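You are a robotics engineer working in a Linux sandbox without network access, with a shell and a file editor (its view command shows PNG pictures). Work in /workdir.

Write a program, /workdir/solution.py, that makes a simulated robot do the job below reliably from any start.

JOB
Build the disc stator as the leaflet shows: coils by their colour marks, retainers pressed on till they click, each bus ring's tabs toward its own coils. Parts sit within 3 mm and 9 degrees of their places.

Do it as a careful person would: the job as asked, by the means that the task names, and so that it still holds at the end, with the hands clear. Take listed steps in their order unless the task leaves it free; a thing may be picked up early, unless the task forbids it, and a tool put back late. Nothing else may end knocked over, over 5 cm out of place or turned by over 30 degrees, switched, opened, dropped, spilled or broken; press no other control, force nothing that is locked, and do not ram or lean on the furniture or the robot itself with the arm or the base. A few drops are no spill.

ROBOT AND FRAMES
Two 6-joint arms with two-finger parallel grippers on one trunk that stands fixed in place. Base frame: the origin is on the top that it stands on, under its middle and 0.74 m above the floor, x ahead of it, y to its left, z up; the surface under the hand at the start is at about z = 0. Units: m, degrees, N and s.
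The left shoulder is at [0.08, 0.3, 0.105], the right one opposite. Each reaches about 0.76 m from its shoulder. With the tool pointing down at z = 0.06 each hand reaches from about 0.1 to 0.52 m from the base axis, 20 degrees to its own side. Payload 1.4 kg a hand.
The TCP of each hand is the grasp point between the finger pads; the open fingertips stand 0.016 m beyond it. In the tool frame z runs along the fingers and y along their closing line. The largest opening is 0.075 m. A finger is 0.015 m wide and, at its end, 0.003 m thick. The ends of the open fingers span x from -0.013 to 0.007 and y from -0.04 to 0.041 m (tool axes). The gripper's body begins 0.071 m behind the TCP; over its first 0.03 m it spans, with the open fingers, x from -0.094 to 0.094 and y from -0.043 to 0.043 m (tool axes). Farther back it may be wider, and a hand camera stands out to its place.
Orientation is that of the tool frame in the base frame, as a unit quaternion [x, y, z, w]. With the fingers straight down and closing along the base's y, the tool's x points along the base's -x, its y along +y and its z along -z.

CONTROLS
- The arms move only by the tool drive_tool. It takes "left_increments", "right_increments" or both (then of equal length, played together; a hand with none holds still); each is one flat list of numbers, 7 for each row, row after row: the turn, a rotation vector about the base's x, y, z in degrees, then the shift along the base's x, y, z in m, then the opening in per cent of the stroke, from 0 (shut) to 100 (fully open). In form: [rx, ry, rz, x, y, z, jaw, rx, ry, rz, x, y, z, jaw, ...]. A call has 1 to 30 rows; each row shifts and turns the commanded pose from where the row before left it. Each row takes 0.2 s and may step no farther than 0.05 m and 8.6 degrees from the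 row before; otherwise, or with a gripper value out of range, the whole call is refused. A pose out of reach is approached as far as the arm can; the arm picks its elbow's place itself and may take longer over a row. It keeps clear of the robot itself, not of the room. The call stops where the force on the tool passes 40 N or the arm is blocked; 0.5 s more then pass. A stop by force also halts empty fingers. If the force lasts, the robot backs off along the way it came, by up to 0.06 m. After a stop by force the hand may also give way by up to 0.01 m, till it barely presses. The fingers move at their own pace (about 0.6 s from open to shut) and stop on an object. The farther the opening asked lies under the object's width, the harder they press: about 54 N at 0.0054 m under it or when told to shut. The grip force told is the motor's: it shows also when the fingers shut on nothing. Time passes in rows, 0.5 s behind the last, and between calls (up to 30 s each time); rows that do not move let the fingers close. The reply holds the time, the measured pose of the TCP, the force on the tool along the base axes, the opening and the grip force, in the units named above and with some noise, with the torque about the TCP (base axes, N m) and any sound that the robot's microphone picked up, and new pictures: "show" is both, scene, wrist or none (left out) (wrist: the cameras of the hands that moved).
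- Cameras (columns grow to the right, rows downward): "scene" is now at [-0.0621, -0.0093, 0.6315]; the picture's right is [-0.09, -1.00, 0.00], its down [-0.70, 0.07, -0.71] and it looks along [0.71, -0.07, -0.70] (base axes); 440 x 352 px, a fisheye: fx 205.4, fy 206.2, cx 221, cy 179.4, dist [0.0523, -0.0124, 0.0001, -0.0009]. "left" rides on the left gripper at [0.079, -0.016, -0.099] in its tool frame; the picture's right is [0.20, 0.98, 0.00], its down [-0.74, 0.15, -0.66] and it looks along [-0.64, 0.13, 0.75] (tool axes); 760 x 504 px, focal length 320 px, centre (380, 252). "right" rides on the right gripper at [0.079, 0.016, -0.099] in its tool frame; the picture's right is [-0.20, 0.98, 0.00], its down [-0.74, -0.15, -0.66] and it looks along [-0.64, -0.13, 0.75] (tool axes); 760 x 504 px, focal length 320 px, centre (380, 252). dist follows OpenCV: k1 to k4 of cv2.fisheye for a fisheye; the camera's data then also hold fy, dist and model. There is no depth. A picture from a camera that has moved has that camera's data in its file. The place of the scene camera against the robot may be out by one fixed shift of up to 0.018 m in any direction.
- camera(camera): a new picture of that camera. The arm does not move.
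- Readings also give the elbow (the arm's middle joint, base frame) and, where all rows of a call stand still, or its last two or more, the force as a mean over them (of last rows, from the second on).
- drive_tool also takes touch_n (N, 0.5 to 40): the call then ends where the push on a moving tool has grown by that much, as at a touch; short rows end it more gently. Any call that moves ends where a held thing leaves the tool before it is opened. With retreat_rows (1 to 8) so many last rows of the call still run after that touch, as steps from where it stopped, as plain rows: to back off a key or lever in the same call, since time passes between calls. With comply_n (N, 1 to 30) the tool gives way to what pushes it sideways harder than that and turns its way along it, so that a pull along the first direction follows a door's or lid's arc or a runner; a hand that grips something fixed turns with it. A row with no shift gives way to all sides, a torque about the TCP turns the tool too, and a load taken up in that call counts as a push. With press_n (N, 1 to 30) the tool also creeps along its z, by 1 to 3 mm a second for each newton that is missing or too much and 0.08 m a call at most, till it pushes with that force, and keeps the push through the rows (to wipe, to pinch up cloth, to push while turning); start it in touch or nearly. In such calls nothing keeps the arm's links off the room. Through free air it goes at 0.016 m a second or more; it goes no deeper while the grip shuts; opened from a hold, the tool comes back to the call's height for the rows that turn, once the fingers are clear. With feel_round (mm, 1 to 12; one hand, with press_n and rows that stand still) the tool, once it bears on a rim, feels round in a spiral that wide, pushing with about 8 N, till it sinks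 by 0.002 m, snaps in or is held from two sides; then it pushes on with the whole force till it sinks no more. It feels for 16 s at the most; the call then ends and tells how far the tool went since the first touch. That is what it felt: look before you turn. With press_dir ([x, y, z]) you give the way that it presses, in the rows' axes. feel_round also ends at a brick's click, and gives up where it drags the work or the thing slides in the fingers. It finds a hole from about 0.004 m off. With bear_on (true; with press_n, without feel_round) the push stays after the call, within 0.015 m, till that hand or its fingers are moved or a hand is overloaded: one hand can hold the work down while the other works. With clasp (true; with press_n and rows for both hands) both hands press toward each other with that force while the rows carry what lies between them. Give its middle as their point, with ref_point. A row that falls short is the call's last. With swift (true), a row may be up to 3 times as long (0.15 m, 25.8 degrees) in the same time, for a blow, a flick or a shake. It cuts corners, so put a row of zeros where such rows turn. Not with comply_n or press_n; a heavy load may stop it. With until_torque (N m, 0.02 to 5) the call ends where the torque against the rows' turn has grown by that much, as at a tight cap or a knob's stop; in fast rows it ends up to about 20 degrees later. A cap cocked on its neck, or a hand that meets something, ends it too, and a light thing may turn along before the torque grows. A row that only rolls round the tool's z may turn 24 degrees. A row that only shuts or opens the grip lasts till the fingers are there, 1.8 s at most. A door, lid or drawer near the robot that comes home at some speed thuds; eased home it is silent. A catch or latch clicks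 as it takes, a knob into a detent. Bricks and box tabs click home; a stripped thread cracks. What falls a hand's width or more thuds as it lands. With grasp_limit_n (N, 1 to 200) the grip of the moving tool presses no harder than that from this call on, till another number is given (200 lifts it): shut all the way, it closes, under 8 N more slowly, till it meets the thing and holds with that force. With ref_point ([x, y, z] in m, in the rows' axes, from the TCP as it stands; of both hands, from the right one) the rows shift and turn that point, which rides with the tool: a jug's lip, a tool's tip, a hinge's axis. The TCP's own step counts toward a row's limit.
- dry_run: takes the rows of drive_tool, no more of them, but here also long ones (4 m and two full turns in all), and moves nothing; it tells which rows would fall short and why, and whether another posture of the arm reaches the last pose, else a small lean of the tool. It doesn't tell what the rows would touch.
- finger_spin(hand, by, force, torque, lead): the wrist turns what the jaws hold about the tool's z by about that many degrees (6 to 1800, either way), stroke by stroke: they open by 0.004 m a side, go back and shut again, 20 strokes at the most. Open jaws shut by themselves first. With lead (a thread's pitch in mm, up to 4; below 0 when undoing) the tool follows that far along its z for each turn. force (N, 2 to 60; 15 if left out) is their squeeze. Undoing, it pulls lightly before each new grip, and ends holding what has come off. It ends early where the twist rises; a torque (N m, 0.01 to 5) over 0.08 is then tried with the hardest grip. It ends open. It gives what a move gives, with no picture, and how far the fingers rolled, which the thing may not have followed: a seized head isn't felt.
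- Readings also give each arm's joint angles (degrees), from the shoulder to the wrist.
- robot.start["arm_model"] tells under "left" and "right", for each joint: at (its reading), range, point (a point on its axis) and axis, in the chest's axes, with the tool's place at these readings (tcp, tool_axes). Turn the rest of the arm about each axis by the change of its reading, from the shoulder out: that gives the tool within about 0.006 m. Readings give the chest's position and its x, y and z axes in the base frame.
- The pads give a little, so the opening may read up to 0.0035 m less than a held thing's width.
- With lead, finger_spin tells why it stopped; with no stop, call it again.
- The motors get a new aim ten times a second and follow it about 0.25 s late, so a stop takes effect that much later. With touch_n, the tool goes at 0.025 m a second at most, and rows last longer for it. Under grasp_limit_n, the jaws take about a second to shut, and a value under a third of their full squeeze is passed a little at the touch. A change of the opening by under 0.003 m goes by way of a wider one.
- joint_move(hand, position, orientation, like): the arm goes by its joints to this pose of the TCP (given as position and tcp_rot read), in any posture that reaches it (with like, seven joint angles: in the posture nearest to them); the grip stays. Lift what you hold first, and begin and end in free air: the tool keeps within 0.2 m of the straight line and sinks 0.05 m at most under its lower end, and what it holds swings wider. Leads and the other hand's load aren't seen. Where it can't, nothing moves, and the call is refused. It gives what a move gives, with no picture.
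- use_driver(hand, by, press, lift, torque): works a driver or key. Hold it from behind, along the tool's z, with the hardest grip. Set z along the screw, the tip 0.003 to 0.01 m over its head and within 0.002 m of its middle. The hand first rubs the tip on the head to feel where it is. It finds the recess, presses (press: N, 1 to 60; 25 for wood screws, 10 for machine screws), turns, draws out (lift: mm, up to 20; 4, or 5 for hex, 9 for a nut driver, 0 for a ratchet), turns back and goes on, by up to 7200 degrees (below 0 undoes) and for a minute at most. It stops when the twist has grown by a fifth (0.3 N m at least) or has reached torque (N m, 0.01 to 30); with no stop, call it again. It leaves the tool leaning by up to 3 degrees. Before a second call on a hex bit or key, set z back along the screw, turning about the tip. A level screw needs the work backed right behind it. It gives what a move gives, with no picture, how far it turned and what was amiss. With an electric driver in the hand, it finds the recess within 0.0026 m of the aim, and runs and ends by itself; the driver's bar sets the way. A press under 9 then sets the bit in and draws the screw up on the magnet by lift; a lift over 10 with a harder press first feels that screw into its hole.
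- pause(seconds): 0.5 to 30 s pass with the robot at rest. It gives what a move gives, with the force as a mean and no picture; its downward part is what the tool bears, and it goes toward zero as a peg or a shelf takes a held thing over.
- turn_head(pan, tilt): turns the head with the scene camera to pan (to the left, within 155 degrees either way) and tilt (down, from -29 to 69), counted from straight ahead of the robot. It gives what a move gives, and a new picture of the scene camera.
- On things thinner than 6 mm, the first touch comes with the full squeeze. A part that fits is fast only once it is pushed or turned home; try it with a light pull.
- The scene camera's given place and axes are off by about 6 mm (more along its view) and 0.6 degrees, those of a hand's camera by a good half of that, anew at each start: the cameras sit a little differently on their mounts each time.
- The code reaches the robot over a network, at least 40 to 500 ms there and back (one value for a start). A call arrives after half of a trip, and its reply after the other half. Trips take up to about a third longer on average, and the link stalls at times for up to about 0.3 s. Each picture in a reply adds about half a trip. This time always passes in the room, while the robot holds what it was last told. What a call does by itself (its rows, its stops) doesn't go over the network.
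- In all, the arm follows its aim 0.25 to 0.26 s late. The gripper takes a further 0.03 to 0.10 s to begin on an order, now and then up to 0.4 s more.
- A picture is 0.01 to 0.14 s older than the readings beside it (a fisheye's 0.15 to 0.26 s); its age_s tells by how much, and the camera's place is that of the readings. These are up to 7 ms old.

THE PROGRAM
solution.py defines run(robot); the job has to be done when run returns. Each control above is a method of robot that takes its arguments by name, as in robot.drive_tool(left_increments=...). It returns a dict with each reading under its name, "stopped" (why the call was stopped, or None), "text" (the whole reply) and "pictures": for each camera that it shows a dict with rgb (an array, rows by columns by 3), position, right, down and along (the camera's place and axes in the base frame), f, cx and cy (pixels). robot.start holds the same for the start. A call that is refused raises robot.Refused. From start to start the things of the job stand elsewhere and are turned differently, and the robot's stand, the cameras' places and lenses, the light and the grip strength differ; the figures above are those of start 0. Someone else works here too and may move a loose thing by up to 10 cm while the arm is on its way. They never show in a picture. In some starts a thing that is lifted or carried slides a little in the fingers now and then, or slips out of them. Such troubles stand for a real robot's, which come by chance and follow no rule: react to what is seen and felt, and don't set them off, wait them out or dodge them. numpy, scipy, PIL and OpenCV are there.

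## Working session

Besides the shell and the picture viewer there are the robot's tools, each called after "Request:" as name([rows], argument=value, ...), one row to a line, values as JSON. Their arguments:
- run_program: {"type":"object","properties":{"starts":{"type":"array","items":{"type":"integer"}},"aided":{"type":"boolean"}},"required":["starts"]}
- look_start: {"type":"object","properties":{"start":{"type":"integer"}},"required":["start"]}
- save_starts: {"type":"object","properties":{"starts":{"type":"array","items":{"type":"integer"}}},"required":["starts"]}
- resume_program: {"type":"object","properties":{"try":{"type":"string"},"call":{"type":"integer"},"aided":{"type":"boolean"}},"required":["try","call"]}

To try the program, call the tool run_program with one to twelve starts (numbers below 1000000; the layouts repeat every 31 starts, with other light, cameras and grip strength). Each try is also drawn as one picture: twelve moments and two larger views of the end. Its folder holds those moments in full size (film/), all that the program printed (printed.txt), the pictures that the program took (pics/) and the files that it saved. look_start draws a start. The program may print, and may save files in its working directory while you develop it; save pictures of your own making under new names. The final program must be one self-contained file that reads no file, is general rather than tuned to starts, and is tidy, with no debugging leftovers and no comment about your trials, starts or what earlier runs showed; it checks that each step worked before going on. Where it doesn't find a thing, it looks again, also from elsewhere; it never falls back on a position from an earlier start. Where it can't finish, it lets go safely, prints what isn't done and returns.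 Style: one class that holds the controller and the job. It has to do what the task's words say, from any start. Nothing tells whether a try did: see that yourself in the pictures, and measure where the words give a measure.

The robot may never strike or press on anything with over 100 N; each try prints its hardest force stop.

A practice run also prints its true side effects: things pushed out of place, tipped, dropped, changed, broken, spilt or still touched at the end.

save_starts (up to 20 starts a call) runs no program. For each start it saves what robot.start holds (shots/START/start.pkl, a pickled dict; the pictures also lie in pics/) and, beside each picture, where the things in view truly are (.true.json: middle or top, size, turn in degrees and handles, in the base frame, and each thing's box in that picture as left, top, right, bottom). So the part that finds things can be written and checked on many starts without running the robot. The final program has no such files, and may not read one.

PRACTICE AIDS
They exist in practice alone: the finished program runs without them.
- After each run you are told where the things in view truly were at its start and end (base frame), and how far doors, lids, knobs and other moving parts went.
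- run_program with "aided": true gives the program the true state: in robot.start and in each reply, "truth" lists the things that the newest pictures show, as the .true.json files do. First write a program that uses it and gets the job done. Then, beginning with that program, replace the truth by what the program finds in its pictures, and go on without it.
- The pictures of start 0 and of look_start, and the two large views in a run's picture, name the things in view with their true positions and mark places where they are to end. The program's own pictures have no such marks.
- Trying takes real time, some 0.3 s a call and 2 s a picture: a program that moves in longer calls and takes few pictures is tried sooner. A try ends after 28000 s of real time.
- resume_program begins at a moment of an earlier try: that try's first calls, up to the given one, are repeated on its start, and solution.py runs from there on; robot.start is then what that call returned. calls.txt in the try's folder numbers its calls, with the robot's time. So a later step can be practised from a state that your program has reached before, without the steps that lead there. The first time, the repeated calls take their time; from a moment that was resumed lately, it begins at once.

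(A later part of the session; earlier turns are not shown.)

```bash
cd /workdir/src; cat b_vision.py
```

```text
# ---------------------------------------------------------------- vision

def ramp(values, start, end):
    return np.clip((values - start) / (end - start), 0, 1)


def shades(rgb, table):
    """How much each pixel looks like each shade. The greys are judged against the bluish table."""
    red, green, blue = cv2.split(rgb + 2)
    top, low = np.maximum(np.maximum(red, green), blue), np.minimum(np.minimum(red, green), blue)
    hue = (green - blue) / np.maximum(red - blue, 1)
    light, warmth = green / float(table[1]), np.log(red / blue * float(table[2] / table[0]))
    ivory = np.maximum(ramp(light, 1.5, 2), ramp(warmth, 0.06, 0.16) * ramp(light, 0.35, 0.55))
    return [ramp(1 - np.maximum(green, blue) / red, 0.2, 0.6) * ramp(hue, 0.3, 0.15),
            ramp(1 - blue / np.minimum(red, green * 1.2), 0.25, 0.6) * ramp(hue, 0.45, 0.65),
            ramp(1 - red / blue, 0.4, 0.68),
            ivory * ramp(1 - low / top, 0.4, 0.28),
            ramp(1 - blue / red, 0.15, 0.4) * ramp(hue, 0.1, 0.22) * ramp(hue, 0.65, 0.5),
            ramp(top / float(table.max()), 0.85, 0.45),
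            ramp(np.abs(warmth), 0.13, 0.08) * ramp(light, 1.7, 1.4) * ramp(light, 0.3, 0.45),
            np.ones_like(red)]


def given_pose(picture):
    axes = np.c_[picture['right'], picture['down'], picture['along']]
    return frame(Rotation.from_matrix(axes).as_matrix(), picture['position'])


def make_view(picture, pose, table=None):
    """A picture with its camera's lens and pose."""
    rgb = picture['rgb'].astype(np.float32)
    view = Record(rgb=rgb, pose=pose, size=np.array(rgb.shape[1::-1]), dist=picture.get('dist'),
                  focal=np.array([picture['f'], picture.get('fy', picture['f'])]),
                  centre=np.array([picture['cx'], picture['cy']]) - 0.5)
    if table is None:
        pixels, shown = image_of(view, grid(0.01, 0.2, 0.45, 0) + (0.25, 0, 0))
        colours = sample(rgb, pixels[None, shown])[0] + 2
        bluest = np.argsort(colours[:, 0] / colours[:, 2])[len(colours) // 10:len(colours) // 2]
        table = np.median(colours[bluest], axis=0)
    view.table, view.shades = table, shades(rgb, table)
    return view


def project(view, points):
    """The pixels of points in the camera's frame."""
    slopes = points[..., :2] / np.maximum(points[..., 2:], 1e-3)
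    if view.dist is not None:
        radius = np.linalg.norm(slopes, axis=-1, keepdims=True) + 1e-9
        angle = np.arctan(radius)
        slopes = slopes * angle / radius * np.polyval([*view.dist[::-1], 1], angle ** 2)
    return slopes * view.focal + view.centre


def image_of(view, points):
    """The pixels of points in the base frame, and which of them lie in the picture."""
    local = apply(inverse(view.pose), points)
    pixels = project(view, local)
    return pixels, (local[:, 2] > 0.02) & (pixels > 4).all(1) & (pixels < view.size - 5).all(1)


def ground(view, pixel, height):
    """Where a pixel's ray meets a level plane."""
    slopes = (pixel - view.centre) / view.focal
    if view.dist is not None:
        slopes = cv2.fisheye.undistortPoints(slopes[None, None], np.eye(3), np.array(view.dist, float))[0, 0]
    ray = view.pose[:3, :3] @ np.r_[slopes, 1]
    return view.pose[:3, 3] + ray * (height - view.pose[2, 3]) / min(ray[2], -1e-3)


def sample(image, pixels):
    pixels = pixels.astype(np.float32)
    return cv2.remap(image, pixels[..., 0], pixels[..., 1], cv2.INTER_LINEAR, borderMode=cv2.BORDER_REPLICATE)


def hidden(view, points, things, margin):
    """Which points lie behind any of the things, given as shape and pose and grown by the margin."""
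    covered = np.zeros(len(points), bool)
    for shape, pose in things:
        local, eye = apply(inverse(pose), points), apply(inverse(pose), view.pose[:3, 3])
        for planes in shape.bodies:
            here, there = (place @ planes[:, :3].T + planes[:, 3] - margin for place in (local, eye))
            near = np.flatnonzero(~covered & ~((here > 0) & (there > 0)).any(1))
            here = here[near]
            share = here / np.where(np.abs(here - there) < 1e-9, 1e-9, here - there)
            covered[near] = np.where(here > 0, share, 0).max(1) < np.where(there > 0, share, 1).min(1)
    return covered


def facing(view, shape, pose):
    """The edge samples that lie on the side of their shape where they show."""
    rays = apply(inverse(pose), view.pose[:3, 3]) - shape.edges[:, :3]
    return shape.edges[((shape.edges[:, 9:15].reshape(-1, 2, 3) * rays[:, None]).sum(2) >= 0).all(1)]


def visible(view, shape, pose, others):
    """The edge samples that the picture should show."""
    rows = facing(view, shape, pose)
    rows = rows[image_of(view, apply(pose, rows[:, :3]))[1]]
    for things, ahead, margin in ((others, 3, 1), ([(shape, pose)], 0, -0.3), ([(shape, pose)], 12, 0.8)):
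        rays = view.pose[:3, 3] - apply(pose, rows[:, :3])
        points = view.pose[:3, 3] - rays * (1 - ahead * MM / np.linalg.norm(rays, axis=1, keepdims=True))
        rows = rows[~hidden(view, points, things, margin * MM)]
    return rows


def directions(view, rows):
    """The pixels of edge samples in the camera's frame, with the directions along and out of their outline."""
    pixels = project(view, rows[:, :3])
    along, out = (project(view, rows[:, :3] + 1e-4 * way) - pixels for way in (rows[:, 3:6], rows[:, 6:9]))
    along /= np.linalg.norm(along, axis=1, keepdims=True) + 1e-12
    normals = along[:, ::-1] * (1, -1)
    return pixels, along, normals * np.where((normals * out).sum(1, keepdims=True) < 0, -1, 1)


def find_edges(view, rows, reach):
    """Seeks each edge sample (in the camera's frame) across its outline, up to so many pixels away.
    Gives the pixels, the outline's normals and which samples were found."""
    pixels, along, normals = directions(view, rows)
    steps = np.arange(-reach - 2.5, reach + 2.6, 0.5)
    lines = pixels[:, None] + steps[:, None] * normals[:, None]
    rgb = sum(sample(view.rgb, lines + side * along[:, None]) for side in (-0.8, 0, 0.8)) / 3
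    like = np.zeros(lines.shape[:2])
    for shade in np.unique(rows[:, 15]).astype(int):
        like[rows[:, 15] == shade] = sample(view.shades[shade], lines[rows[:, 15] == shade])
    slope = np.linalg.norm(rgb[:, 2:] - rgb[:, :-2], axis=2)
    before, here, after = slope[:, 2:-4], slope[:, 3:-3], slope[:, 4:-2]
    belongs = like[:, :-8] - rows[:, 16:] * like[:, 8:]
    peak = (here >= before) & (here > after) & (belongs > 0.3) & (here > 4)
    score = peak * np.sqrt(here) * belongs * np.exp(-0.5 * (steps[4:-4] / reach) ** 2)
    best = np.arange(len(rows)), score.argmax(1)
    bend = np.minimum(before[best] - 2 * here[best] + after[best], -1e-6)
    shift = steps[4:-4][best[1]] + 0.25 * (before[best] - after[best]) / bend
    return pixels + shift[:, None] * normals, normals, score[best] > 0


def fit(view, shape, pose, others, spread, reaches=(8, 5, 3, 2, 2)):
    """Fits a shape's edges to the picture, from a pose that may be off by the spread (mm and degrees,
    in the base's axes). Gives the pose, its information matrix and how many of the visible samples agree."""
    first, back, axes = pose, inverse(view.pose), np.kron(np.eye(2), pose[:3, :3])
    prior = axes.T @ np.diag(np.r_[np.multiply(spread[:3], MM), np.radians(spread[3:])] ** -2) @ axes
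    for reach in reaches:
        rows = visible(view, shape, pose, others)
        rows = rows[(rows[:, 16] > 0) | (reach <= 3)]
        if len(rows) < 8:
            return Record(pose=first, information=np.zeros((6, 6)), count=0, share=0)
        pixels, normals, found = find_edges(view, moved(back @ pose, rows), reach)
        points, pixels, normals = rows[found, :3], pixels[found], normals[found]
        scale = max(0.35, reach / 5)
        for _ in range(4):
            local = apply(back @ pose, points)
            errors = ((project(view, local) - pixels) * normals).sum(1)
            slopes = np.c_[normals, -(normals * local[:, :2]).sum(1) / local[:, 2]] * view.focal[0] / local[:, 2:]
            slopes = slopes @ (back @ pose)[:3, :3]
            jacobian = np.c_[slopes, np.cross(points, slopes)]
            weighted = jacobian.T / (1 + (errors / scale) ** 2) / (3 * scale) ** 2
            information = weighted @ jacobian
            pose = pose @ nudge(-np.linalg.solve(information + prior, weighted @ errors + prior @ offset(first, pose)))
    count = int((np.abs(errors) < 1).sum())
    return Record(pose=pose, information=information, count=count, share=count / len(rows))


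def search(view, shape, poses, shifts, depth, others=None):
    """Moves each pose by the shift at which the shape's outline best divides its shades from their
    surroundings, judged so deep on either side. Gives the scores and poses, the best first."""
    back, ranked = inverse(view.pose), []
    steps = (shifts @ back[:3, :3].T)[:, None]
    for pose in poses:
        rows = facing(view, shape, pose) if others is None else visible(view, shape, pose, others)
        rows = moved(back @ pose, rows[rows[:, 16] > 0])
        rows = rows[np.linspace(0, len(rows) - 1, min(len(rows), 48)).astype(int)]
        aside = np.c_[directions(view, rows)[2], np.zeros(len(rows))] * depth
        score = np.zeros(len(shifts))
        for shade, side in product(np.unique(rows[:, 15]).astype(int), (1, -1)):
            points = (rows[:, :3] - side * aside)[rows[:, 15] == shade]
            score += side * sample(view.shades[shade], project(view, points + steps)).sum(1)
        ranked.append((score.max() / 48, frame(place=shifts[score.argmax()]) @ pose))
    return sorted(ranked, key=lambda entry: -entry[0])


def sign_score(view, shape, pose, others):
    """From -1 if the picture lacks the features that tell a part's top from its bottom, to 1 if it shows them."""
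    rows = moved(inverse(view.pose) @ pose, visible(view, shape.signs, pose, others))
    if not len(rows):
        return 0
    pixels, _, normals = directions(view, rows)
    radius = np.linalg.norm(rows[:, 6:9], axis=1) * view.focal[0] / rows[:, 2]
    lines = [pixels[:, None] + (np.arange(-1.5, 1.6, 0.5) + side * radius[:, None])[..., None] * normals[:, None]
             for side in (-1, 0, 1)]
    left, middle, right = (np.log(sample(view.rgb, line) + 20) for line in lines)
    contrast = np.minimum(*(np.linalg.norm(middle - side, axis=2) for side in (left, right))).max(1)
    return np.clip(2 * contrast / rows[:, 16] - 2, -1, 1).sum() / len(shape.signs.edges)


def right_way_up(view, shape, pose, others):
    """The pose, or the one with top and bottom exchanged, as the outline is the same for both."""
    scores = [sign_score(view, shape, option, others) + 0.8 * bool(rest_of(shape, option)) + 0.05 * option[2, 2]
              for option in (pose, pose @ FLIP)]
    return pose if scores[0] + 0.08 > scores[1] else pose @ FLIP


def blobs(view, shade, known, anywhere=False):
    """The pixels of patches of one shade that have about the size of a part and aren't known things, the
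    largest first. Unless sought anywhere, they must have table around them."""
    mask = (view.shades[shade] > 0.5).astype(np.uint8)
    for patch in (apply(pose, patch) for shape, pose in known for patch in shape.patches):
        pixels, shown = image_of(view, patch)
        if shown.any():
            hull = cv2.convexHull(np.clip(pixels, -3000, 3000).round().astype(np.int32))
            cv2.polylines(cv2.fillConvexPoly(mask, hull, 0), [hull], True, 0, 5)
    if shade == WHITE:
        whole = mask = mask & (view.rgb[..., 1] > 1.5 * view.table[1])
    else:
        mask = cv2.morphologyEx(mask, cv2.MORPH_OPEN, np.ones((2, 2)))
        whole = mask | cv2.dilate(mask, np.ones((view.size[0] // 12,) * 2)) & (view.shades[COPPER] > 0.5)
    count, labels, stats, centres = cv2.connectedComponentsWithStats(cv2.morphologyEx(whole, cv2.MORPH_CLOSE, np.ones((3, 3))))
    areas = np.bincount(labels[mask > 0], minlength=count)
    for label in sorted(range(1, count), key=lambda label: -areas[label]):
        place, area = ground(view, centres[label], 0.012), areas[label]
        size = area * (np.linalg.norm(place - view.pose[:3, 3]) / view.focal[0] / MM) ** 2
        likely = 80 < size < 7000 if shade != WHITE else 120 < size < 3000 and area > 0.2 * stats[label, 2:4].max() ** 2
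        if likely and area >= 6 and not hidden(view, place[None], [thing for thing in known if thing[0] is LEAFLET], 0):
            around = image_of(view, place + lifted(polygon(42, 24), 0))[0]
            if anywhere or sample(view.shades[TABLE], around[None]).mean() > 0.3:
                yield centres[label]


def guesses(view, shape, pixel, anywhere):
    """Ever wider sets of poses for a part seen at a pixel: upright, lying on the table, lying on anything."""
    for rests in (shape.rests[:1], shape.rests[1:]):
        poses = [standing(shape, flat(yaw=yaw) @ aligning(rest.up, UP))
                 for rest in rests for yaw in range(0, shape.repeat if rest.turns == 0 else 360, 15)]
        yield [frame(pose[:3, :3], ground(view, pixel, pose[2, 3])) for pose in poses], (10, 10, 6, 2, 2, 15)
    if anywhere:
        turns = [flat(yaw=yaw) @ nudge([0, 0, 0, 0, np.radians(tilt), 0]) @ flat(yaw=roll - yaw)
                 for tilt in range(0, 91, 18) for yaw in np.arange(0, 360, 18 / max(np.sin(np.radians(tilt)), 0.05))
                 for roll in range(0, shape.repeat, 18)]
        yield [frame(place=ground(view, pixel, height)) @ turn
               for height in (0.02, 0.045) for turn in turns], (15, 15, 15, 15, 15, 15)


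def identify(view, shapes, pixel, others, anywhere=False):
    """Which of the shapes the picture shows about that pixel, with its fit."""
    best = Record(shape=None, share=0.62)
    for stage in zip(*(guesses(view, shape, pixel, anywhere) for shape in shapes)):
        for shape, (poses, spread) in zip(shapes, stage):
            ranked = search(view, shape, poses, grid(2.5 * MM, 20 * MM, 20 * MM, 0), 1.2 * MM)
            for score, pose in ranked[:2 + int(len(poses) ** 0.5 / 2)]:
                if score > 0.2:
                    found = fit(view, shape, pose, others, spread, (8, 5, 4, 3, 2, 2))
                    if found.share > best.share and found.count >= 30:
                        best = Record(shape=shape, pose=found.pose, share=found.share)
        if best.share > 0.88:
            break
    return best
```

```bash
cd /workdir/src; cat c_arm.py
```

```text
# ---------------------------------------------------------------- arms

JOINTS = [0, 1, 3, 4, 5, 6]
STROKE = 0.075
CRUISE, RADII = 0.11, (0.2, 0.38)       # the height and the distances from its base at which a hand travels
HOVER = 0.045                           # the fingertips' height from which a part is gripped
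CARRY = 0.07                            # a part's height over the place where it is to be set down


def describe_arm(start, name):
    """An arm's model and state. Its bias and tip correct the model; eye is the camera in the tool's frame."""
    model, chest = start['arm_model'][name], np.array(start['chest position'])
    axes, points = np.array(model['axis'])[JOINTS], np.array(model['point'])[JOINTS] + chest
    limits = np.radians(model['range'])[JOINTS] + np.radians([2, -2])
    limits[2, 0] = np.radians(30)
    home = np.radians(model['at'])[JOINTS]
    return Record(name=name, axes=axes / np.linalg.norm(axes, axis=1, keepdims=True), points=points, home=home,
                  tool=frame(Rotation.from_matrix(np.transpose(model['tool_axes'])).as_matrix(), model['tcp'] + chest),
                  base=flat(*points[0, :2]), limits=limits, bias=np.zeros(6), tip=np.eye(4), eye=np.eye(4),
                  angles=home, width=STROKE, opening=STROKE, held=None)


def chain(arm, angles):
    """The uncorrected model's tool pose, with the joints' axes and points."""
    pose, axes, points = np.eye(4), [], []
    for axis, point, angle in zip(arm.axes, arm.points, angles - arm.home):
        axes.append(pose[:3, :3] @ axis)
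        points.append(apply(pose, point))
        turn = spin(axis * angle)
        pose = pose @ frame(turn, point - turn @ point)
    return pose @ arm.tool, np.array(axes), np.array(points)


def unchain(arm, goal, angles):
    """The angles near the given ones at which the uncorrected model has that pose, or None."""
    for _ in range(20):
        pose, axes, points = chain(arm, angles)
        turn = Rotation.from_matrix(goal[:3, :3] @ pose[:3, :3].T).as_rotvec()
        error = np.r_[goal[:3, 3] - pose[:3, 3], 0.2 * turn]
        if np.linalg.norm(error) < 1e-5:
            return angles
        jacobian = np.c_[np.cross(axes, pose[:3, 3] - points), 0.2 * axes].T
        step = np.linalg.solve(jacobian.T @ jacobian + 1e-6 * np.eye(6), jacobian.T @ error)
        angles = angles + step * min(1, 0.5 / np.abs(step).max())
    return None


def tool_pose(arm, angles=None):
    """Where the fingers truly are at these readings."""
    return chain(arm, (arm.angles if angles is None else angles) + arm.bias)[0] @ arm.tip


def solve(arm, goal, near=None):
    """The readings at which the fingers truly have that pose, or None if it is out of reach."""
    if near is None:
        towards = bearing(apply(goal, np.array([-0.044, 0, -0.167])) - arm.base[:3, 3])
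        near = np.radians([-towards, 35, 75, 65, 90, (bearing(-goal[:2, 0]) - towards + 180) % 360 - 180])
    angles = unchain(arm, goal @ inverse(arm.tip), near + arm.bias)
    return angles - arm.bias if angles is not None and leeway(arm, angles - arm.bias) > 0 else None


def leeway(arm, angles):
    """How many degrees the joint that is nearest to a limit has left."""
    return np.degrees(np.minimum(angles - arm.limits[:, 0], arm.limits[:, 1] - angles).min())


def ascent(arm, angles):
    """The postures that lead up, as steeply as the arm can, to where a hand travels."""
    pose, path = tool_pose(arm, angles), [angles]
    for _ in range(60):
        out = pose[:3, 3] * (1, 1, 0) - arm.base[:3, 3]
        radius = np.linalg.norm(out)
        steps = [(0, 0, 0.01)] * int(pose[2, 3] < CRUISE - 0.005)
        if radius < RADII[0] or radius > RADII[1] or steps:
            steps.append(out / radius * (0.01 if radius < RADII[0] else -0.01))
        for step in steps:
            angles = solve(arm, frame(place=step) @ pose, path[-1])
            if angles is not None:
                pose = frame(place=step) @ pose
                path.append(angles)
                break
        else:
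            break
    return path


def grip_pose(shape, way, pitch):
    """The tool in a part's frame, for one of its grips and a forward pitch of the fingers."""
    tool = pointing(way.heading, pitch)
    tip = apply(tool, np.array([[-5.9, 0, 16], [6, 0, 16], [np.interp(pitch, (-30, 0, 30), (-6, -1.5, 6)), 0, 16]]) * MM)
    return frame(tool[:3, :3], (way.centre - tip[2, 0], -tip[2, 1], shape.tips - tip[:2, 2].min()))


def clearance(points, things):
    """How far the points keep from the things, at the least."""
    gaps = [(apply(inverse(pose), points) @ planes[:, :3].T + planes[:, 3]).max(1).min()
            for shape, pose in things for planes in shape.bodies]
    return min(gaps, default=1)
```

```bash
cd /workdir/src; cat d_job.py; cat debug.py
```

```text
# ---------------------------------------------------------------- the job

class StatorBuilder:
    """Finds the parts, fits them to the yoke one by one and checks each. A step that goes wrong
    raises RuntimeError and is then planned afresh from what the cameras show."""

    def __init__(self, robot):
        self.robot = robot
        self.arms = [describe_arm(robot.start, name) for name in ('left', 'right')]
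        self.read(robot.start)
        self.tables = {}        # the table's colour as each camera sees it
        self.yoke = self.leaflet = None
        self.scene_shift = np.zeros(3)
        self.loose = []         # parts on the table, in the base frame
        self.fitted = []        # parts on their seats, in the yoke's frame
        teeth = [flat(yaw=60 * k) @ flat(PIN_RADIUS * MM) for k in range(6)]
        self.steps = [(COILS[colour], [raised(tooth, COIL_SEAT * MM) for tooth in teeth[colour::3]])
                      for colour in range(3)]
        self.steps.append((RETAINER, [raised(tooth, TOOTH_TOP * MM) for tooth in teeth]))
        self.steps += [(RINGS[colour], [flat(z=(HUB_TOP + 8 * colour) * MM, yaw=60 * colour)]) for colour in range(3)]

    def build(self):
        try:
            self.prepare()
            for shape, seats in self.steps:
                while seats:
                    self.fit_part(shape, seats)
        except (RuntimeError, self.robot.Refused) as trouble:
            print(f'Stopped: {trouble}.')
        for arm in self.arms:
            self.park(arm)
        missing = [f'{len(seats)} x {shape.name}' for shape, seats in self.steps if seats]
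        print('Not fitted: ' + ', '.join(missing) if missing else 'The stator is built.')

    def prepare(self):
        for arm in self.arms:
            picture = self.robot.start['pictures'][arm.name]
            arm.eye = inverse(tool_pose(arm)) @ given_pose(picture)
            self.tables[arm.name] = make_view(picture, given_pose(picture)).table
            self.calibrate_camera(arm, picture)
            self.park(arm)
        scene = self.scene_view(10)
        self.yoke = guess = self.find_yoke(scene)
        turns = [flat(0.58, 0.1, yaw=yaw) for yaw in range(-24, 25, 2)]
        self.leaflet = search(scene, LEAFLET, turns, grid(0.007, 0.15, 0.35, 0), 0.01)[0][1]
        for arm in sorted(self.arms, key=lambda arm: apart(arm.base, guess)):
            self.calibrate_arm(arm, self.yoke is guess)
        self.scene_shift = self.yoke[:3, 3] - guess[:3, 3]
        self.leaflet = frame(place=self.scene_shift) @ self.leaflet
        self.survey()

    def fit_part(self, shape, seats):
        """Brings one part of that shape onto one of the free seats."""
        for _ in range(8):
            arm, part, hold = self.choose_part(shape, seats)
            try:
                self.pick(arm, part, hold)
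                cost, seat, turn = self.choose_seat(arm, inverse(arm.held.pose), shape, seats)
                if np.isinf(cost):
                    self.set_down(arm, seats)
                    continue
                self.insert(arm, seat @ flat(yaw=turn))
                seats[:] = [other for other in seats if other is not seat]
                print(f'Fitted a {shape.name}.')
                return
            except RuntimeError as trouble:
                print(f'Trying the {shape.name} again: {trouble}.')
                self.recover(seats)
        raise RuntimeError(f'a {shape.name} could not be fitted')

    def recover(self, seats):
        for arm in self.arms:
            if arm.held is not None:
                self.set_down(arm, seats)

    # ------------------------------------------------------------ motion

    def read(self, reply):
        self.reply = reply
        for arm in self.arms:
            pose = frame(Rotation.from_quat(reply[f'{arm.name}_tcp_rot']).as_matrix(), reply[f'{arm.name}_position'])
            told = np.radians(reply[f'{arm.name}_joint angles'])[JOINTS]
            angles = unchain(arm, pose, told)
            arm.angles, arm.width = told if angles is None else angles, reply[f'{arm.name}_grip_width']

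    def drive(self, arm, postures, **options):
        """Sends one row for each posture, in the robot's steps of 0.1 mm and 0.1 degrees. Tells
        whether all of them ran."""
        rows, at = [], chain(arm, arm.angles)[0]
        for pose in (chain(arm, angles)[0] for angles in postures):
            turn = Rotation.from_matrix(pose[:3, :3] @ at[:3, :3].T).as_rotvec(degrees=True).round(1)
            shift = (pose[:3, 3] - at[:3, 3]).round(4)
            at = frame(spin(np.radians(turn)) @ at[:3, :3], at[:3, 3] + shift)
            rows.append([*turn, *shift, 100 * arm.opening / STROKE])
        for first in range(0, len(rows), 30):
            increments = {f'{arm.name}_increments': np.ravel(rows[first:first + 30]).tolist()}
            self.read(self.robot.drive_tool(**increments, **options))
            if self.reply['stopped']:
                break
        if arm.held is not None and arm.width < arm.held.width - 8 * MM:
            arm.held = None
            raise RuntimeError('it slipped out of the fingers')
        return not self.reply['stopped']

    def follow(self, arm, path, pace=0.04, **options):
        """Eases through the postures, at most so far a row."""
        knots = [arm.angles]
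        for angles in path:
            knots += list(np.linspace(knots[-1], angles, 2 + int(np.abs(angles - knots[-1]).max() / 0.05))[1:])
        poses = [chain(arm, angles)[0] for angles in knots]
        steps = np.array([offset(before, after) for before, after in zip(poses, poses[1:])])
        lengths = np.maximum(np.linalg.norm(steps[:, :3], axis=1), 0.32 * np.linalg.norm(steps[:, 3:], axis=1))
        along = np.r_[0, np.cumsum(lengths + 1e-9)]
        speeds = np.arange(1., int(along[-1] / pace) + 4)
        stations = np.cumsum(np.minimum(np.minimum(speeds, speeds[::-1]), 3))
        stations *= along[-1] / stations[-1]
        return self.drive(arm, np.transpose([np.interp(stations, along, joint) for joint in np.transpose(knots)]),
                          **options)

    def move(self, arm, *goals, pace=0.01, **options):
        """Goes straight from pose to pose. Tells whether it got to the last without a stop."""
        path = [arm.angles]
        for start, goal in zip((tool_pose(arm),) + goals, goals):
            change = offset(start, goal)
            for share in np.linspace(0, 1, 2 + int(np.linalg.norm(change[:3]) / 0.01))[1:]:
                path.append(solve(arm, start @ nudge(share * change), path[-1]))
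                if path[-1] is None:
                    raise RuntimeError('the way is out of reach')
        return self.follow(arm, path[1:], pace, **options)

    def approach(self, arm, goal):
        """Comes down onto a pose close by, as the sticky joints then come to rest alike each time."""
        start = tool_pose(arm)
        above = raised(goal, max(5 * MM, start[2, 3] - goal[2, 3] - 2 * MM))
        self.move(arm, above, goal, pace=0.003)

    def travel(self, arm, goal):
        """Goes up, across and down to a pose, with the other arm parked."""
        for other in self.arms:
            if other is not arm and apart(tool_pose(other), self.parking(other)) > 0.02:
                self.park(other)
        self.cross(arm, goal)

    def cross(self, arm, goal):
        angles = solve(arm, goal)
        if angles is None:
            raise RuntimeError('the place is out of reach')
        for _ in range(2):
            if not self.follow(arm, ascent(arm, arm.angles)[1:] + ascent(arm, angles)[::-1]):
                break
            if np.abs(arm.angles - angles).max() < np.radians(4):
                return
        raise RuntimeError('the arm was held up on its way')

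    def parking(self, arm):
        heading = 40 * np.sign(arm.base[1, 3])
        return arm.base @ flat(yaw=heading) @ flat(0.21, z=0.13) @ pointing(0)

    def park(self, arm):
        self.cross(arm, self.parking(arm))

    def set_jaws(self, arm, opening):
        arm.opening = min(opening, STROKE)
        self.drive(arm, [arm.angles] * 3)

    # ------------------------------------------------------------ looking

    def snap(self, arm):
        picture = self.robot.camera(camera=arm.name)['pictures'][arm.name]
        return make_view(picture, tool_pose(arm) @ arm.eye, self.tables[arm.name])

    def scene_view(self, pan):
        picture = self.robot.turn_head(pan=pan, tilt=58)['pictures']['scene']
        view = make_view(picture, frame(place=self.scene_shift) @ given_pose(picture), self.tables.get('scene'))
        self.tables['scene'] = view.table
        return view

    def in_hand(self, arm):
        """The fingers and what they hold, as shapes and poses."""
        tool = tool_pose(arm)
        return [(finger_shape(arm.width), tool)] + ([(arm.held.shape, tool @ arm.held.pose)] if arm.held else [])

    def on_yoke(self):
        return [(part.shape, self.yoke @ part.pose) for part in self.fitted]

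    def surroundings(self, near, without=None):
        """Everything that stands on the table near a pose, as shapes and poses."""
        things = [(part.shape, part.pose) for part in self.loose if part is not without]
        things += [(YOKE, self.yoke)] + self.on_yoke() + [(COLUMN, base) for base in (flat(), *(arm.base for arm in self.arms))]
        return [(shape, pose) for shape, pose in things if apart(pose, near) < 0.25] + [(LEAFLET, self.leaflet)]

    def calibrate_camera(self, arm, picture):
        """Finds how the camera sits on its mount from the outline of the open fingers."""
        fingers = finger_shape(arm.width)
        for height in (0.16, 0.11, 0.14, None):
            view = make_view(picture, arm.eye, self.tables[arm.name])
            guess = search(view, fingers, [np.eye(4)], grid(1.5 * MM, 12 * MM, 12 * MM, 12 * MM), MM)[0][1]
            found = fit(view, fingers, guess, [], (5, 5, 5, 0.25, 0.25, 0.25))
            if found.share > 0.85:
                arm.eye = inverse(found.pose) @ arm.eye
                return
            if height:
                self.cross(arm, arm.base @ flat(yaw=1000 * (height - 0.13)) @ flat(0.24, z=height) @ pointing(0))
                picture = self.robot.camera(camera=arm.name)['pictures'][arm.name]
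        raise RuntimeError(f'the {arm.name} camera does not show its fingers')

    def find_yoke(self, scene):
        turns = [flat(0.33, 0.05, yaw=yaw) for yaw in range(0, 180, 10)]
        score, pose = search(scene, YOKE, turns, grid(0.008, 0.22, 0.4, 0), 0.007)[0]
        if score < 0.25:
            raise RuntimeError('the yoke is not in sight')
        turns = [pose @ flat(yaw=yaw) for yaw in range(-6, 7, 2)]
        return search(scene, YOKE, turns, grid(0.002, 0.01, 0.01, 0), 0.005)[0][1]

    def calibrate_arm(self, arm, first):
        """Fits the errors of an arm's readings to views of the yoke from several postures."""
        sights, guess = [], self.yoke
        for turn, back, pitch, lean in ((0, 0.02, 0, 0), (55, 0.1, 10, 0), (95, 0.02, 0, 8), (0, 0.14, 5, -8),
                                        (-55, 0.08, 0, 8), (-95, 0.02, 0, -8), (-20, 0.06, 20, 0), (25, -0.03, 0, 0)):
            pose = self.viewpoint(arm, self.yoke, turn, back, pitch, lean)
            if pose is None:
                continue
            self.travel(arm, pose)
            view = self.snap(arm)
            found = self.seek_yoke(view, self.in_hand(arm), 0.06, 5)
            if found.share > 0.6 and found.count > 60:
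                sights.append((arm.angles, inverse(view.pose) @ found.pose, found.information))
                self.adjust(arm, sights, guess, 0.03 if first else 0.002)
        if len(sights) < 3:
            raise RuntimeError(f'the {arm.name} hand does not find the yoke')
        if not first:
            self.yoke = guess

    def adjust(self, arm, sights, guess, doubt):
        """Solves for the joints' offsets, the tool's offset and the yoke's place."""
        spread = np.r_[np.radians([1, 1, 1, 1.5, 2.5, 2.5]), [3 * MM] * 3, np.radians([0.4] * 3), doubt, doubt, 500 * doubt]
        play = np.diag(np.r_[[0.6 * MM] * 3, np.radians([0.12] * 3)] ** 2)
        weights = [np.linalg.inv(np.linalg.cholesky(np.linalg.inv(information + np.eye(6)) + play))
                   for _, _, information in sights]

        def misfit(scaled):
            values = scaled * spread
            arm.bias, arm.tip = values[:6], arm.eye @ nudge(values[6:12]) @ inverse(arm.eye)
            self.yoke = guess @ flat(*values[12:14], yaw=values[14])
            return np.concatenate([weight @ offset(tool_pose(arm, angles) @ arm.eye @ seen, self.yoke)
                                   for weight, (angles, seen, _) in zip(weights, sights)] + [scaled])

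        return misfit(least_squares(misfit, np.zeros(15), loss='soft_l1', f_scale=2).x)

    def seek_yoke(self, view, others, span, tilt):
        turns = [levelled(self.yoke) @ flat(yaw=yaw) for yaw in range(-12, 13, 4)]
        guess = search(view, YOKE, turns, grid(0.003, span, span, 0), 0.004)[0][1]
        return fit(view, YOKE, guess, others, (10, 10, 3 * tilt, tilt, tilt, 5), (14, 10, 8, 5, 3, 2, 2))

    def track_yoke(self, arm, view):
        """Updates the yoke's pose to what this view shows."""
        others = self.in_hand(arm) + self.on_yoke()
        found = fit(view, YOKE, levelled(self.yoke), others, (3, 3, 1.5, 0.4, 0.4, 1))
        if found.share < 0.6:
            found = self.seek_yoke(view, others, 0.11, 0.4)
        if found.share < 0.6 or found.count < 30:
            raise RuntimeError('the yoke is not where it was')
        self.yoke = found.pose

    def track_held(self, arm, view):
        """Updates how the held part lies in the fingers. Tells whether it was made out."""
        tool, held, fingers = tool_pose(arm), arm.held, self.in_hand(arm)[:1]
        found = fit(view, held.shape, tool @ held.pose, fingers, (0.7, 0.7, 0.7, 1, 1, 3))
        if found.share < 0.7:
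            turns = [tool @ nudge([0, 0, 0, 0, pivot, 0]) @ held.pose for pivot in np.radians(np.arange(-30, 31, 6))]
            shifts = grid(1.5 * MM, 12 * MM, 1.5 * MM, 12 * MM) @ tool[:3, :3].T
            fits = [fit(view, held.shape, pose, fingers, (5, 5, 5, 10, 10, 10))
                    for _, pose in search(view, held.shape, turns, shifts, 1.5 * MM)[:3]]
            found = max(fits + [found], key=lambda entry: entry.count)
        if found.share > 0.55:
            held.pose = inverse(tool) @ found.pose
        return found.share > 0.55

    def viewpoint(self, arm, target, turn=0, back=0, pitch=0, lean=0):
        """A pose from which the hand's camera sees a place on the table, or None."""
        heading = bearing(target[:2, 3] - arm.base[:2, 3]) + turn
        for farther in np.arange(0, 0.25, 0.03):
            for pitched in (pitch, pitch + 12):
                pose = flat(*target[:2, 3], CRUISE, heading) @ flat(-back - farther) @ pointing(0, pitched, lean)
                if self.strain(arm, pose, STROKE, self.surroundings(pose), 0.012) < 2:
< truncated lines 287-384 >
...R - shape.tips,
                                                                     way.width + 12 * MM, things)
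                if cost < (best.cost if best else np.inf):
                    best = Record(cost=cost, tool=tool, width=way.width, pitch=pitch)
            found += [best] if best else []
        return sorted(found, key=lambda hold: hold.cost)

    def choose_seat(self, arm, tool, shape, seats):
        """The seat, and the part's turn on it, that an arm reaches best with its tool so on the part."""
        options = [(np.inf, None, 0)]
        width = min(way.width for way in shape.grips)
        if tool[2, 2] < -np.cos(np.radians(20)):
            for seat, turn in product(seats, range(0, 360, shape.repeat)):
                pose = levelled(self.yoke) @ seat @ flat(yaw=turn) @ tool
                lift = shape.entry + 12 * MM - seat[2, 3]
                cost = self.stroke_strain(arm, pose, lift, width + 6 * MM, self.surroundings(pose), 2.8 * MM)
                options.append((cost, seat, turn))
                if options[-1][0] < 0.5:
                    break
        return min(options, key=lambda option: option[0])

    def direct_cost(self, arm, holds, shape, seats):
        """The best of the holds for taking a part straight to a seat, with the cost of that."""
        best, ends = (np.inf, None), {}
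        for hold in holds:
            if hold.cost < best[0] and hold.width == shape.grips[0].width:
                key = hold.pitch, round(bearing(hold.tool[:2, 1])) % shape.repeat
                if key not in ends:
                    ends[key] = self.choose_seat(arm, hold.tool, shape, seats)[0]
                best = min(best, (hold.cost + ends[key], hold), key=lambda option: option[0])
        return best

    def choose_part(self, shape, seats):
        """The arm, the part and the hold that lead to a seat most easily."""
        options = []
        for part in sorted(self.find(shape), key=lambda part: apart(part.pose, self.arms[0].base)):
            for arm in self.arms:
                if apart(part.pose, arm.base) < 0.7 and min([9] + [option[0] for option in options]) > 2:
                    holds = self.holds(arm, shape, levelled(part.pose), part)
                    cost, hold = self.direct_cost(arm, holds, shape, seats)
                    options += [(cost + 3 * apart(arm.base, self.yoke), arm, part, hold)] if hold else []
                    options += [(12 + holds[0].cost, arm, part, holds[0])] if holds else []
        if not options:
            raise RuntimeError('no hand can grip it where it stands')
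        return min(options, key=lambda option: option[0])[1:]

    def is_bare(self, place, shape, margin=0.02):
        return apart(place, self.yoke) > 0.09 + shape.radius + margin and all(
            apart(place, part.pose) > part.shape.radius + shape.radius + margin for part in self.loose)

    def choose_spot(self, arm, seats):
        """A free place for the held part, from which it can be taken straight to a seat."""
        shape, tool = arm.held.shape, inverse(arm.held.pose)
        fitter = min(self.arms, key=lambda arm: apart(arm.base, self.yoke))
        places = [flat(x, y) for x, y, _ in grid(0.03, 0.18, 0.36, 0) + (0.29, 0.1, 0)]
        places = [place for place in places if self.is_bare(place, shape, 0.03)]
        options = []
        for place in sorted(places, key=lambda place: sum((apart(place, one.base) - 0.28) ** 2 for one in (arm, fitter))):
            heading = bearing(place[:2, 3] - arm.base[:2, 3]) - bearing(-tool[:2, 0])
            for turn in (0, 45, -45, 90, -90):
                spot = place @ flat(yaw=heading + turn)
                cost = self.stroke_strain(arm, spot @ tool, CARRY, arm.held.width + 10 * MM, self.surroundings(spot))
                if cost < 6:
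                    onward = self.direct_cost(fitter, self.holds(fitter, shape, spot), shape, seats)[0]
                    options.append((cost + min(onward, 50), spot))
                    if options[-1][0] < 1 + len(options) / 3:
                        return min(options, key=lambda option: option[0])[1]
        if not options:
            raise RuntimeError('there is no free place for it')
        return min(options, key=lambda option: option[0])[1]

    # ------------------------------------------------------------ handling

    def refind(self, arm, shape, pose):
        """Looks at the part that stood at that pose; gives it and its pose, turned as it was."""
        self.notice(arm, self.snap(arm))
        for part, turn in product(self.loose, range(0, 360, shape.repeat)):
            now = part.pose @ flat(yaw=turn)
            if part.shape is shape and apart(now, pose) < 0.015 and abs(offset(pose, now)[5]) < np.radians(8):
                return part, now
        raise RuntimeError('it is no longer where it stood')

    def pick(self, arm, part, hold):
        shape, opening = part.shape, min(hold.width + 12 * MM, STROKE)
        arm.opening = STROKE
        self.travel(arm, raised(levelled(part.pose) @ hold.tool, HOVER - shape.tips))
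        part, pose = self.refind(arm, shape, part.pose)
        if np.isinf(self.strain(arm, pose @ hold.tool, opening, self.surroundings(pose, part), MM)):
            raise RuntimeError('there is no room for the fingers')
        arm.opening = opening
        self.move(arm, raised(pose @ hold.tool, HOVER - shape.tips - 0.008))
        self.move(arm, raised(pose @ hold.tool, MM), touch_n=10)
        for _ in range(4):
            part, pose = self.refind(arm, shape, pose)
            error = offset(pose @ hold.tool, tool_pose(arm))
            if np.abs(error[:3]).max() < 2 * MM and np.abs(error[3:]).max() < np.radians(2.5):
                break
            self.approach(arm, pose @ hold.tool)
        self.set_jaws(arm, 0)
        self.forget(part)
        if abs(arm.width - hold.width + MM) > 4 * MM:
            self.set_jaws(arm, opening)
            raise RuntimeError('the fingers did not close on it')
        held = inverse(tool_pose(arm)) @ pose
        held[1, 3] = inverse(hold.tool)[1, 3]
        arm.held = Record(shape=shape, pose=held, width=hold.width)
        self.move(arm, raised(tool_pose(arm), HOVER - shape.tips))
        self.track_held(arm, self.snap(arm))

    def release(self, arm, gap, lift):
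        width, arm.held = arm.held.width, None
        self.set_jaws(arm, width + 2 * gap)
        self.move(arm, raised(tool_pose(arm), lift))

    def set_down(self, arm, seats):
        """Puts the held part on a bare piece of the table."""
        held = arm.held
        for _ in range(6):
            spot = self.choose_spot(arm, seats)
            self.travel(arm, raised(spot, CARRY) @ inverse(held.pose))
            view = self.snap(arm)
            self.track_held(arm, view)
            self.notice(arm, view)
            if self.is_bare(spot, held.shape):
                if self.move(arm, raised(spot, 0.01) @ inverse(held.pose), touch_n=8):
                    self.move(arm, raised(spot, -0.008) @ inverse(held.pose), pace=0.002, touch_n=4)
                    break
                self.loose.append(Record(shape=LUMP, pose=spot))
        else:
            raise RuntimeError('no bare place is found for it')
        self.loose.append(Record(shape=held.shape, pose=levelled(tool_pose(arm) @ held.pose)))
        self.release(arm, 5 * MM, HOVER)
        self.notice(arm, self.snap(arm))

    def misplacement(self, arm, target):
        """How the held part lies off a pose in the yoke's frame, by a new picture that shows both."""
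        view = self.snap(arm)
        if not self.track_held(arm, view):
            raise RuntimeError('it is not seen in the fingers')
        self.track_yoke(arm, view)
        return offset(self.yoke @ target, tool_pose(arm) @ arm.held.pose)

    def line_up(self, arm, target):
        """Brings the held part to a pose in the yoke's frame."""
        for attempt in range(8):
            error = self.misplacement(arm, target)
            if (np.linalg.norm(error[:2]) < (0.6 + 0.1 * attempt) * MM and abs(error[2]) < 2.5 * MM
                    and np.abs(error[3:]).max() < np.radians(1.5)):
                return
            left = error * np.r_[[0.25 * (np.linalg.norm(error[:2]) < 2 * MM)] * 2, 0, 0, 0, 0]
            self.approach(arm, self.yoke @ target @ nudge(left) @ inverse(arm.held.pose))

    def height_over(self, arm, seat):
        return offset(self.yoke @ seat, tool_pose(arm) @ arm.held.pose)[2]

    def insert(self, arm, seat):
        shape = arm.held.shape
        drop = shape.entry + 3 * MM - seat[2, 3]
        self.travel(arm, levelled(self.yoke) @ raised(seat, drop + 9 * MM) @ inverse(arm.held.pose))
        for attempt in range(4):
            self.line_up(arm, raised(seat, drop))
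            self.move(arm, raised(tool_pose(arm), -self.height_over(arm, seat) - 8 * MM), pace=0.003, touch_n=6)
            snapped = 'snap' in self.reply['text']
            height = self.misplacement(arm, seat)[2]
            for force in (12, 20):
                if shape is RETAINER and not snapped and height < 4.5 * MM:
                    self.move(arm, raised(tool_pose(arm), -0.02), pace=0.002, touch_n=force)
                    snapped = 'snap' in self.reply['text']
            if snapped if shape is RETAINER else height < 4 * MM:
                break
            self.move(arm, raised(tool_pose(arm), drop + 5 * MM - height))
        else:
            raise RuntimeError('it does not go onto its seat')
        self.release(arm, 3 * MM, drop + 9 * MM)
        self.fitted.append(Record(shape=shape, pose=seat))
        self.check(arm, self.fitted[-1])

    def check(self, arm, part):
        view = self.snap(arm)
        self.track_yoke(arm, view)
        others = self.in_hand(arm) + [(YOKE, self.yoke)] + [(other.shape, self.yoke @ other.pose)
                                                           for other in self.fitted if other is not part]
        found = fit(view, part.shape, self.yoke @ part.pose, others, (1, 1, 5, 2, 2, 3))
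        return found.share, offset(self.yoke @ part.pose, found.pose)


def run(robot):
    StatorBuilder(robot).build()


# ======== development logging ========
import pickle as _pk, time as _tm, functools as _ft
np.set_printoptions(suppress=True, linewidth=220, precision=2)
_S = Record(n=0, depth=0, pics=[], last=None, t0=_tm.time())
_F = open('dbg.txt', 'w'); _print = print
def _p(*a): _print('  ' * _S.depth + ' '.join(str(x) for x in a), file=_F, flush=True)
def print(*a):
    _p(*a)
    if not a[0].startswith('Fitted'): _print(f'#{_S.n}', *a)
def _o(e): return str(np.r_[e[:3] * 1e3, np.degrees(e[3:])].round(2))
def _w(T): return str(np.r_[T[:3, 3] * 1e3, bearing(T[:2, 0]), np.degrees(np.arccos(min(1, abs(T[2, 2]))))].round(1))
class _Robot:
    def __init__(s, r): s.r = r; s.start = r.start; s.Refused = r.Refused
    def __getattr__(s, k):
        def f(**kw):
            _S.n += 1
            out = getattr(s.r, k)(**kw)
            extra = [l for l in out['text'].split('\n') if not l.startswith(('left_', 'right_', 'time', 'chest', 'head', 'left joints', 'right joints'))]
            if k == 'drive_tool' and (extra or len(kw) > 1):
                h = 'left' if 'left_increments' in kw else 'right'
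                _p(f'#{_S.n}', {a: b for a, b in kw.items() if 'incr' not in a}, 'F', out[h + '_ft_force'], 'z', out[h + '_position'][2], 'w', out[h + '_grip_width'], ' | '.join(extra).replace('the force on the tool changed by as much as was asked; the commanded pose now lies on the row\'s line, as far along as the tool got', 'TOUCH')[:230], [x for x in out if 'heard' in x or 'sound' in x])
            if 'truth' in out: _S.truth = out['truth']
            return out
        return f
def _wrap(name, before=None, after=None, nest=False):
    g = getattr(StatorBuilder, name, None)
    if g is None: return
    @_ft.wraps(g)
    def f(self, *a, **k):
        t = _tm.process_time(); st = before(self, *a, **k) if before else None
        _S.depth += nest
        try: r = g(self, *a, **k)
        finally: _S.depth -= nest
        _S.dt = _tm.process_time() - t
        if after: after(self, r, st, *a, **k)
        return r
    setattr(StatorBuilder, name, f)
_fit = fit
def fit(view, shape, pose, others, spread, *a):
    _S.last = r = _fit(view, shape, pose, others, spread, *a)
    if hasattr(view, 'log'): view.log.append((getattr(shape, 'name', 'yoke' if shape is YOKE else 'leaflet' if shape is LEAFLET else 'fingers'), pose, r.pose, r.share, r.count))
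    return r
def _snap(self, v, st, arm):
    v.log = []; v.n = _S.n
    _S.pics.append(dict(n=_S.n, hand=arm.name, pose=v.pose, table=v.table, tool=tool_pose(arm), width=arm.width, log=v.log, yoke=self.yoke, angles=arm.angles,
                        held=arm.held and (arm.held.shape.name, arm.held.pose), fitted=[(p.shape.name, p.pose) for p in self.fitted]))
_wrap('snap', after=_snap)
_wrap('calibrate_camera', lambda s, arm, p: arm.eye, lambda s, r, st, arm, p: _p('camera', arm.name, _o(offset(st, arm.eye)), _S.last.share))
_wrap('adjust', after=lambda s, r, st, arm, sg, *a: _p('adjust', arm.name, len(sg), 'share %.2f %d' % (_S.last.share, _S.last.count), 'rms %.2f' % np.sqrt(np.mean(r[:-15] ** 2)), np.degrees(arm.bias), _o(offset(np.eye(4), arm.tip)), _w(s.yoke)))
_wrap('survey', lambda s, *a: _p('survey'), lambda s, r, st, *a: _p('leaflet', _w(s.leaflet), *['\n    ' + p.shape.name + _w(p.pose) for p in s.loose]), 1)
_wrap('look_at', lambda s, t: _p(f'#{_S.n} look', _w(t)))
_wrap('choose_part', after=lambda s, r, st, *a: _p(f'#{_S.n} t={s.reply["time"]} choose', r[0].name, r[1].shape.name, _w(r[1].pose), 'pitch', r[2].pitch, 'w', r[2].width, 'cost %.1f cpu %.1f' % (r[2].cost, _S.dt)))
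_wrap('choose_spot', after=lambda s, r, st, *a: _p('spot', _w(r), 'cpu %.1f' % _S.dt))
_wrap('pick', nest=1)
_wrap('refind', after=lambda s, r, st, arm, *a: _p(f'#{_S.n} refind', _w(r[1]), 'tool', _w(tool_pose(arm))))
_wrap('track_held', lambda s, arm, v, *a: arm.held.pose, lambda s, r, st, arm, v, *a: _p(f'#{_S.n} held', _o(offset(st, arm.held.pose)), '%.2f %d' % (_S.last.share, _S.last.count), 'w', arm.width))
def _ty(s, r, st, arm, v):
    m = ''
    if arm.held and getattr(_S, 'seat', None) is not None: m = 'ERR ' + _o(offset(s.yoke @ _S.seat, tool_pose(arm) @ arm.held.pose))
    _p('   yoke', _w(s.yoke), '%.2f %d' % (_S.last.share, _S.last.count), m)
_wrap('track_yoke', after=_ty)
def _ins(s, arm, seat): _S.seat = seat; _p(f'#{_S.n} insert', arm.name, 'seat', _w(seat), 'held', _w(inverse(arm.held.pose)))
_wrap('insert', _ins, nest=1)
_wrap('set_down', lambda s, *a: _p(f'#{_S.n} set down'), nest=1)
_wrap('check', after=lambda s, r, st, *a: _p(f'#{_S.n} CHECK %.2f' % r[0], _o(r[1])))
def run(robot):
    try: StatorBuilder(_Robot(robot)).build()
    finally:
        _pk.dump(_S.pics, open('log.pkl', 'wb')); print('cpu %.0f real %.0f' % (_tm.process_time(), _tm.time() - _S.t0))
```

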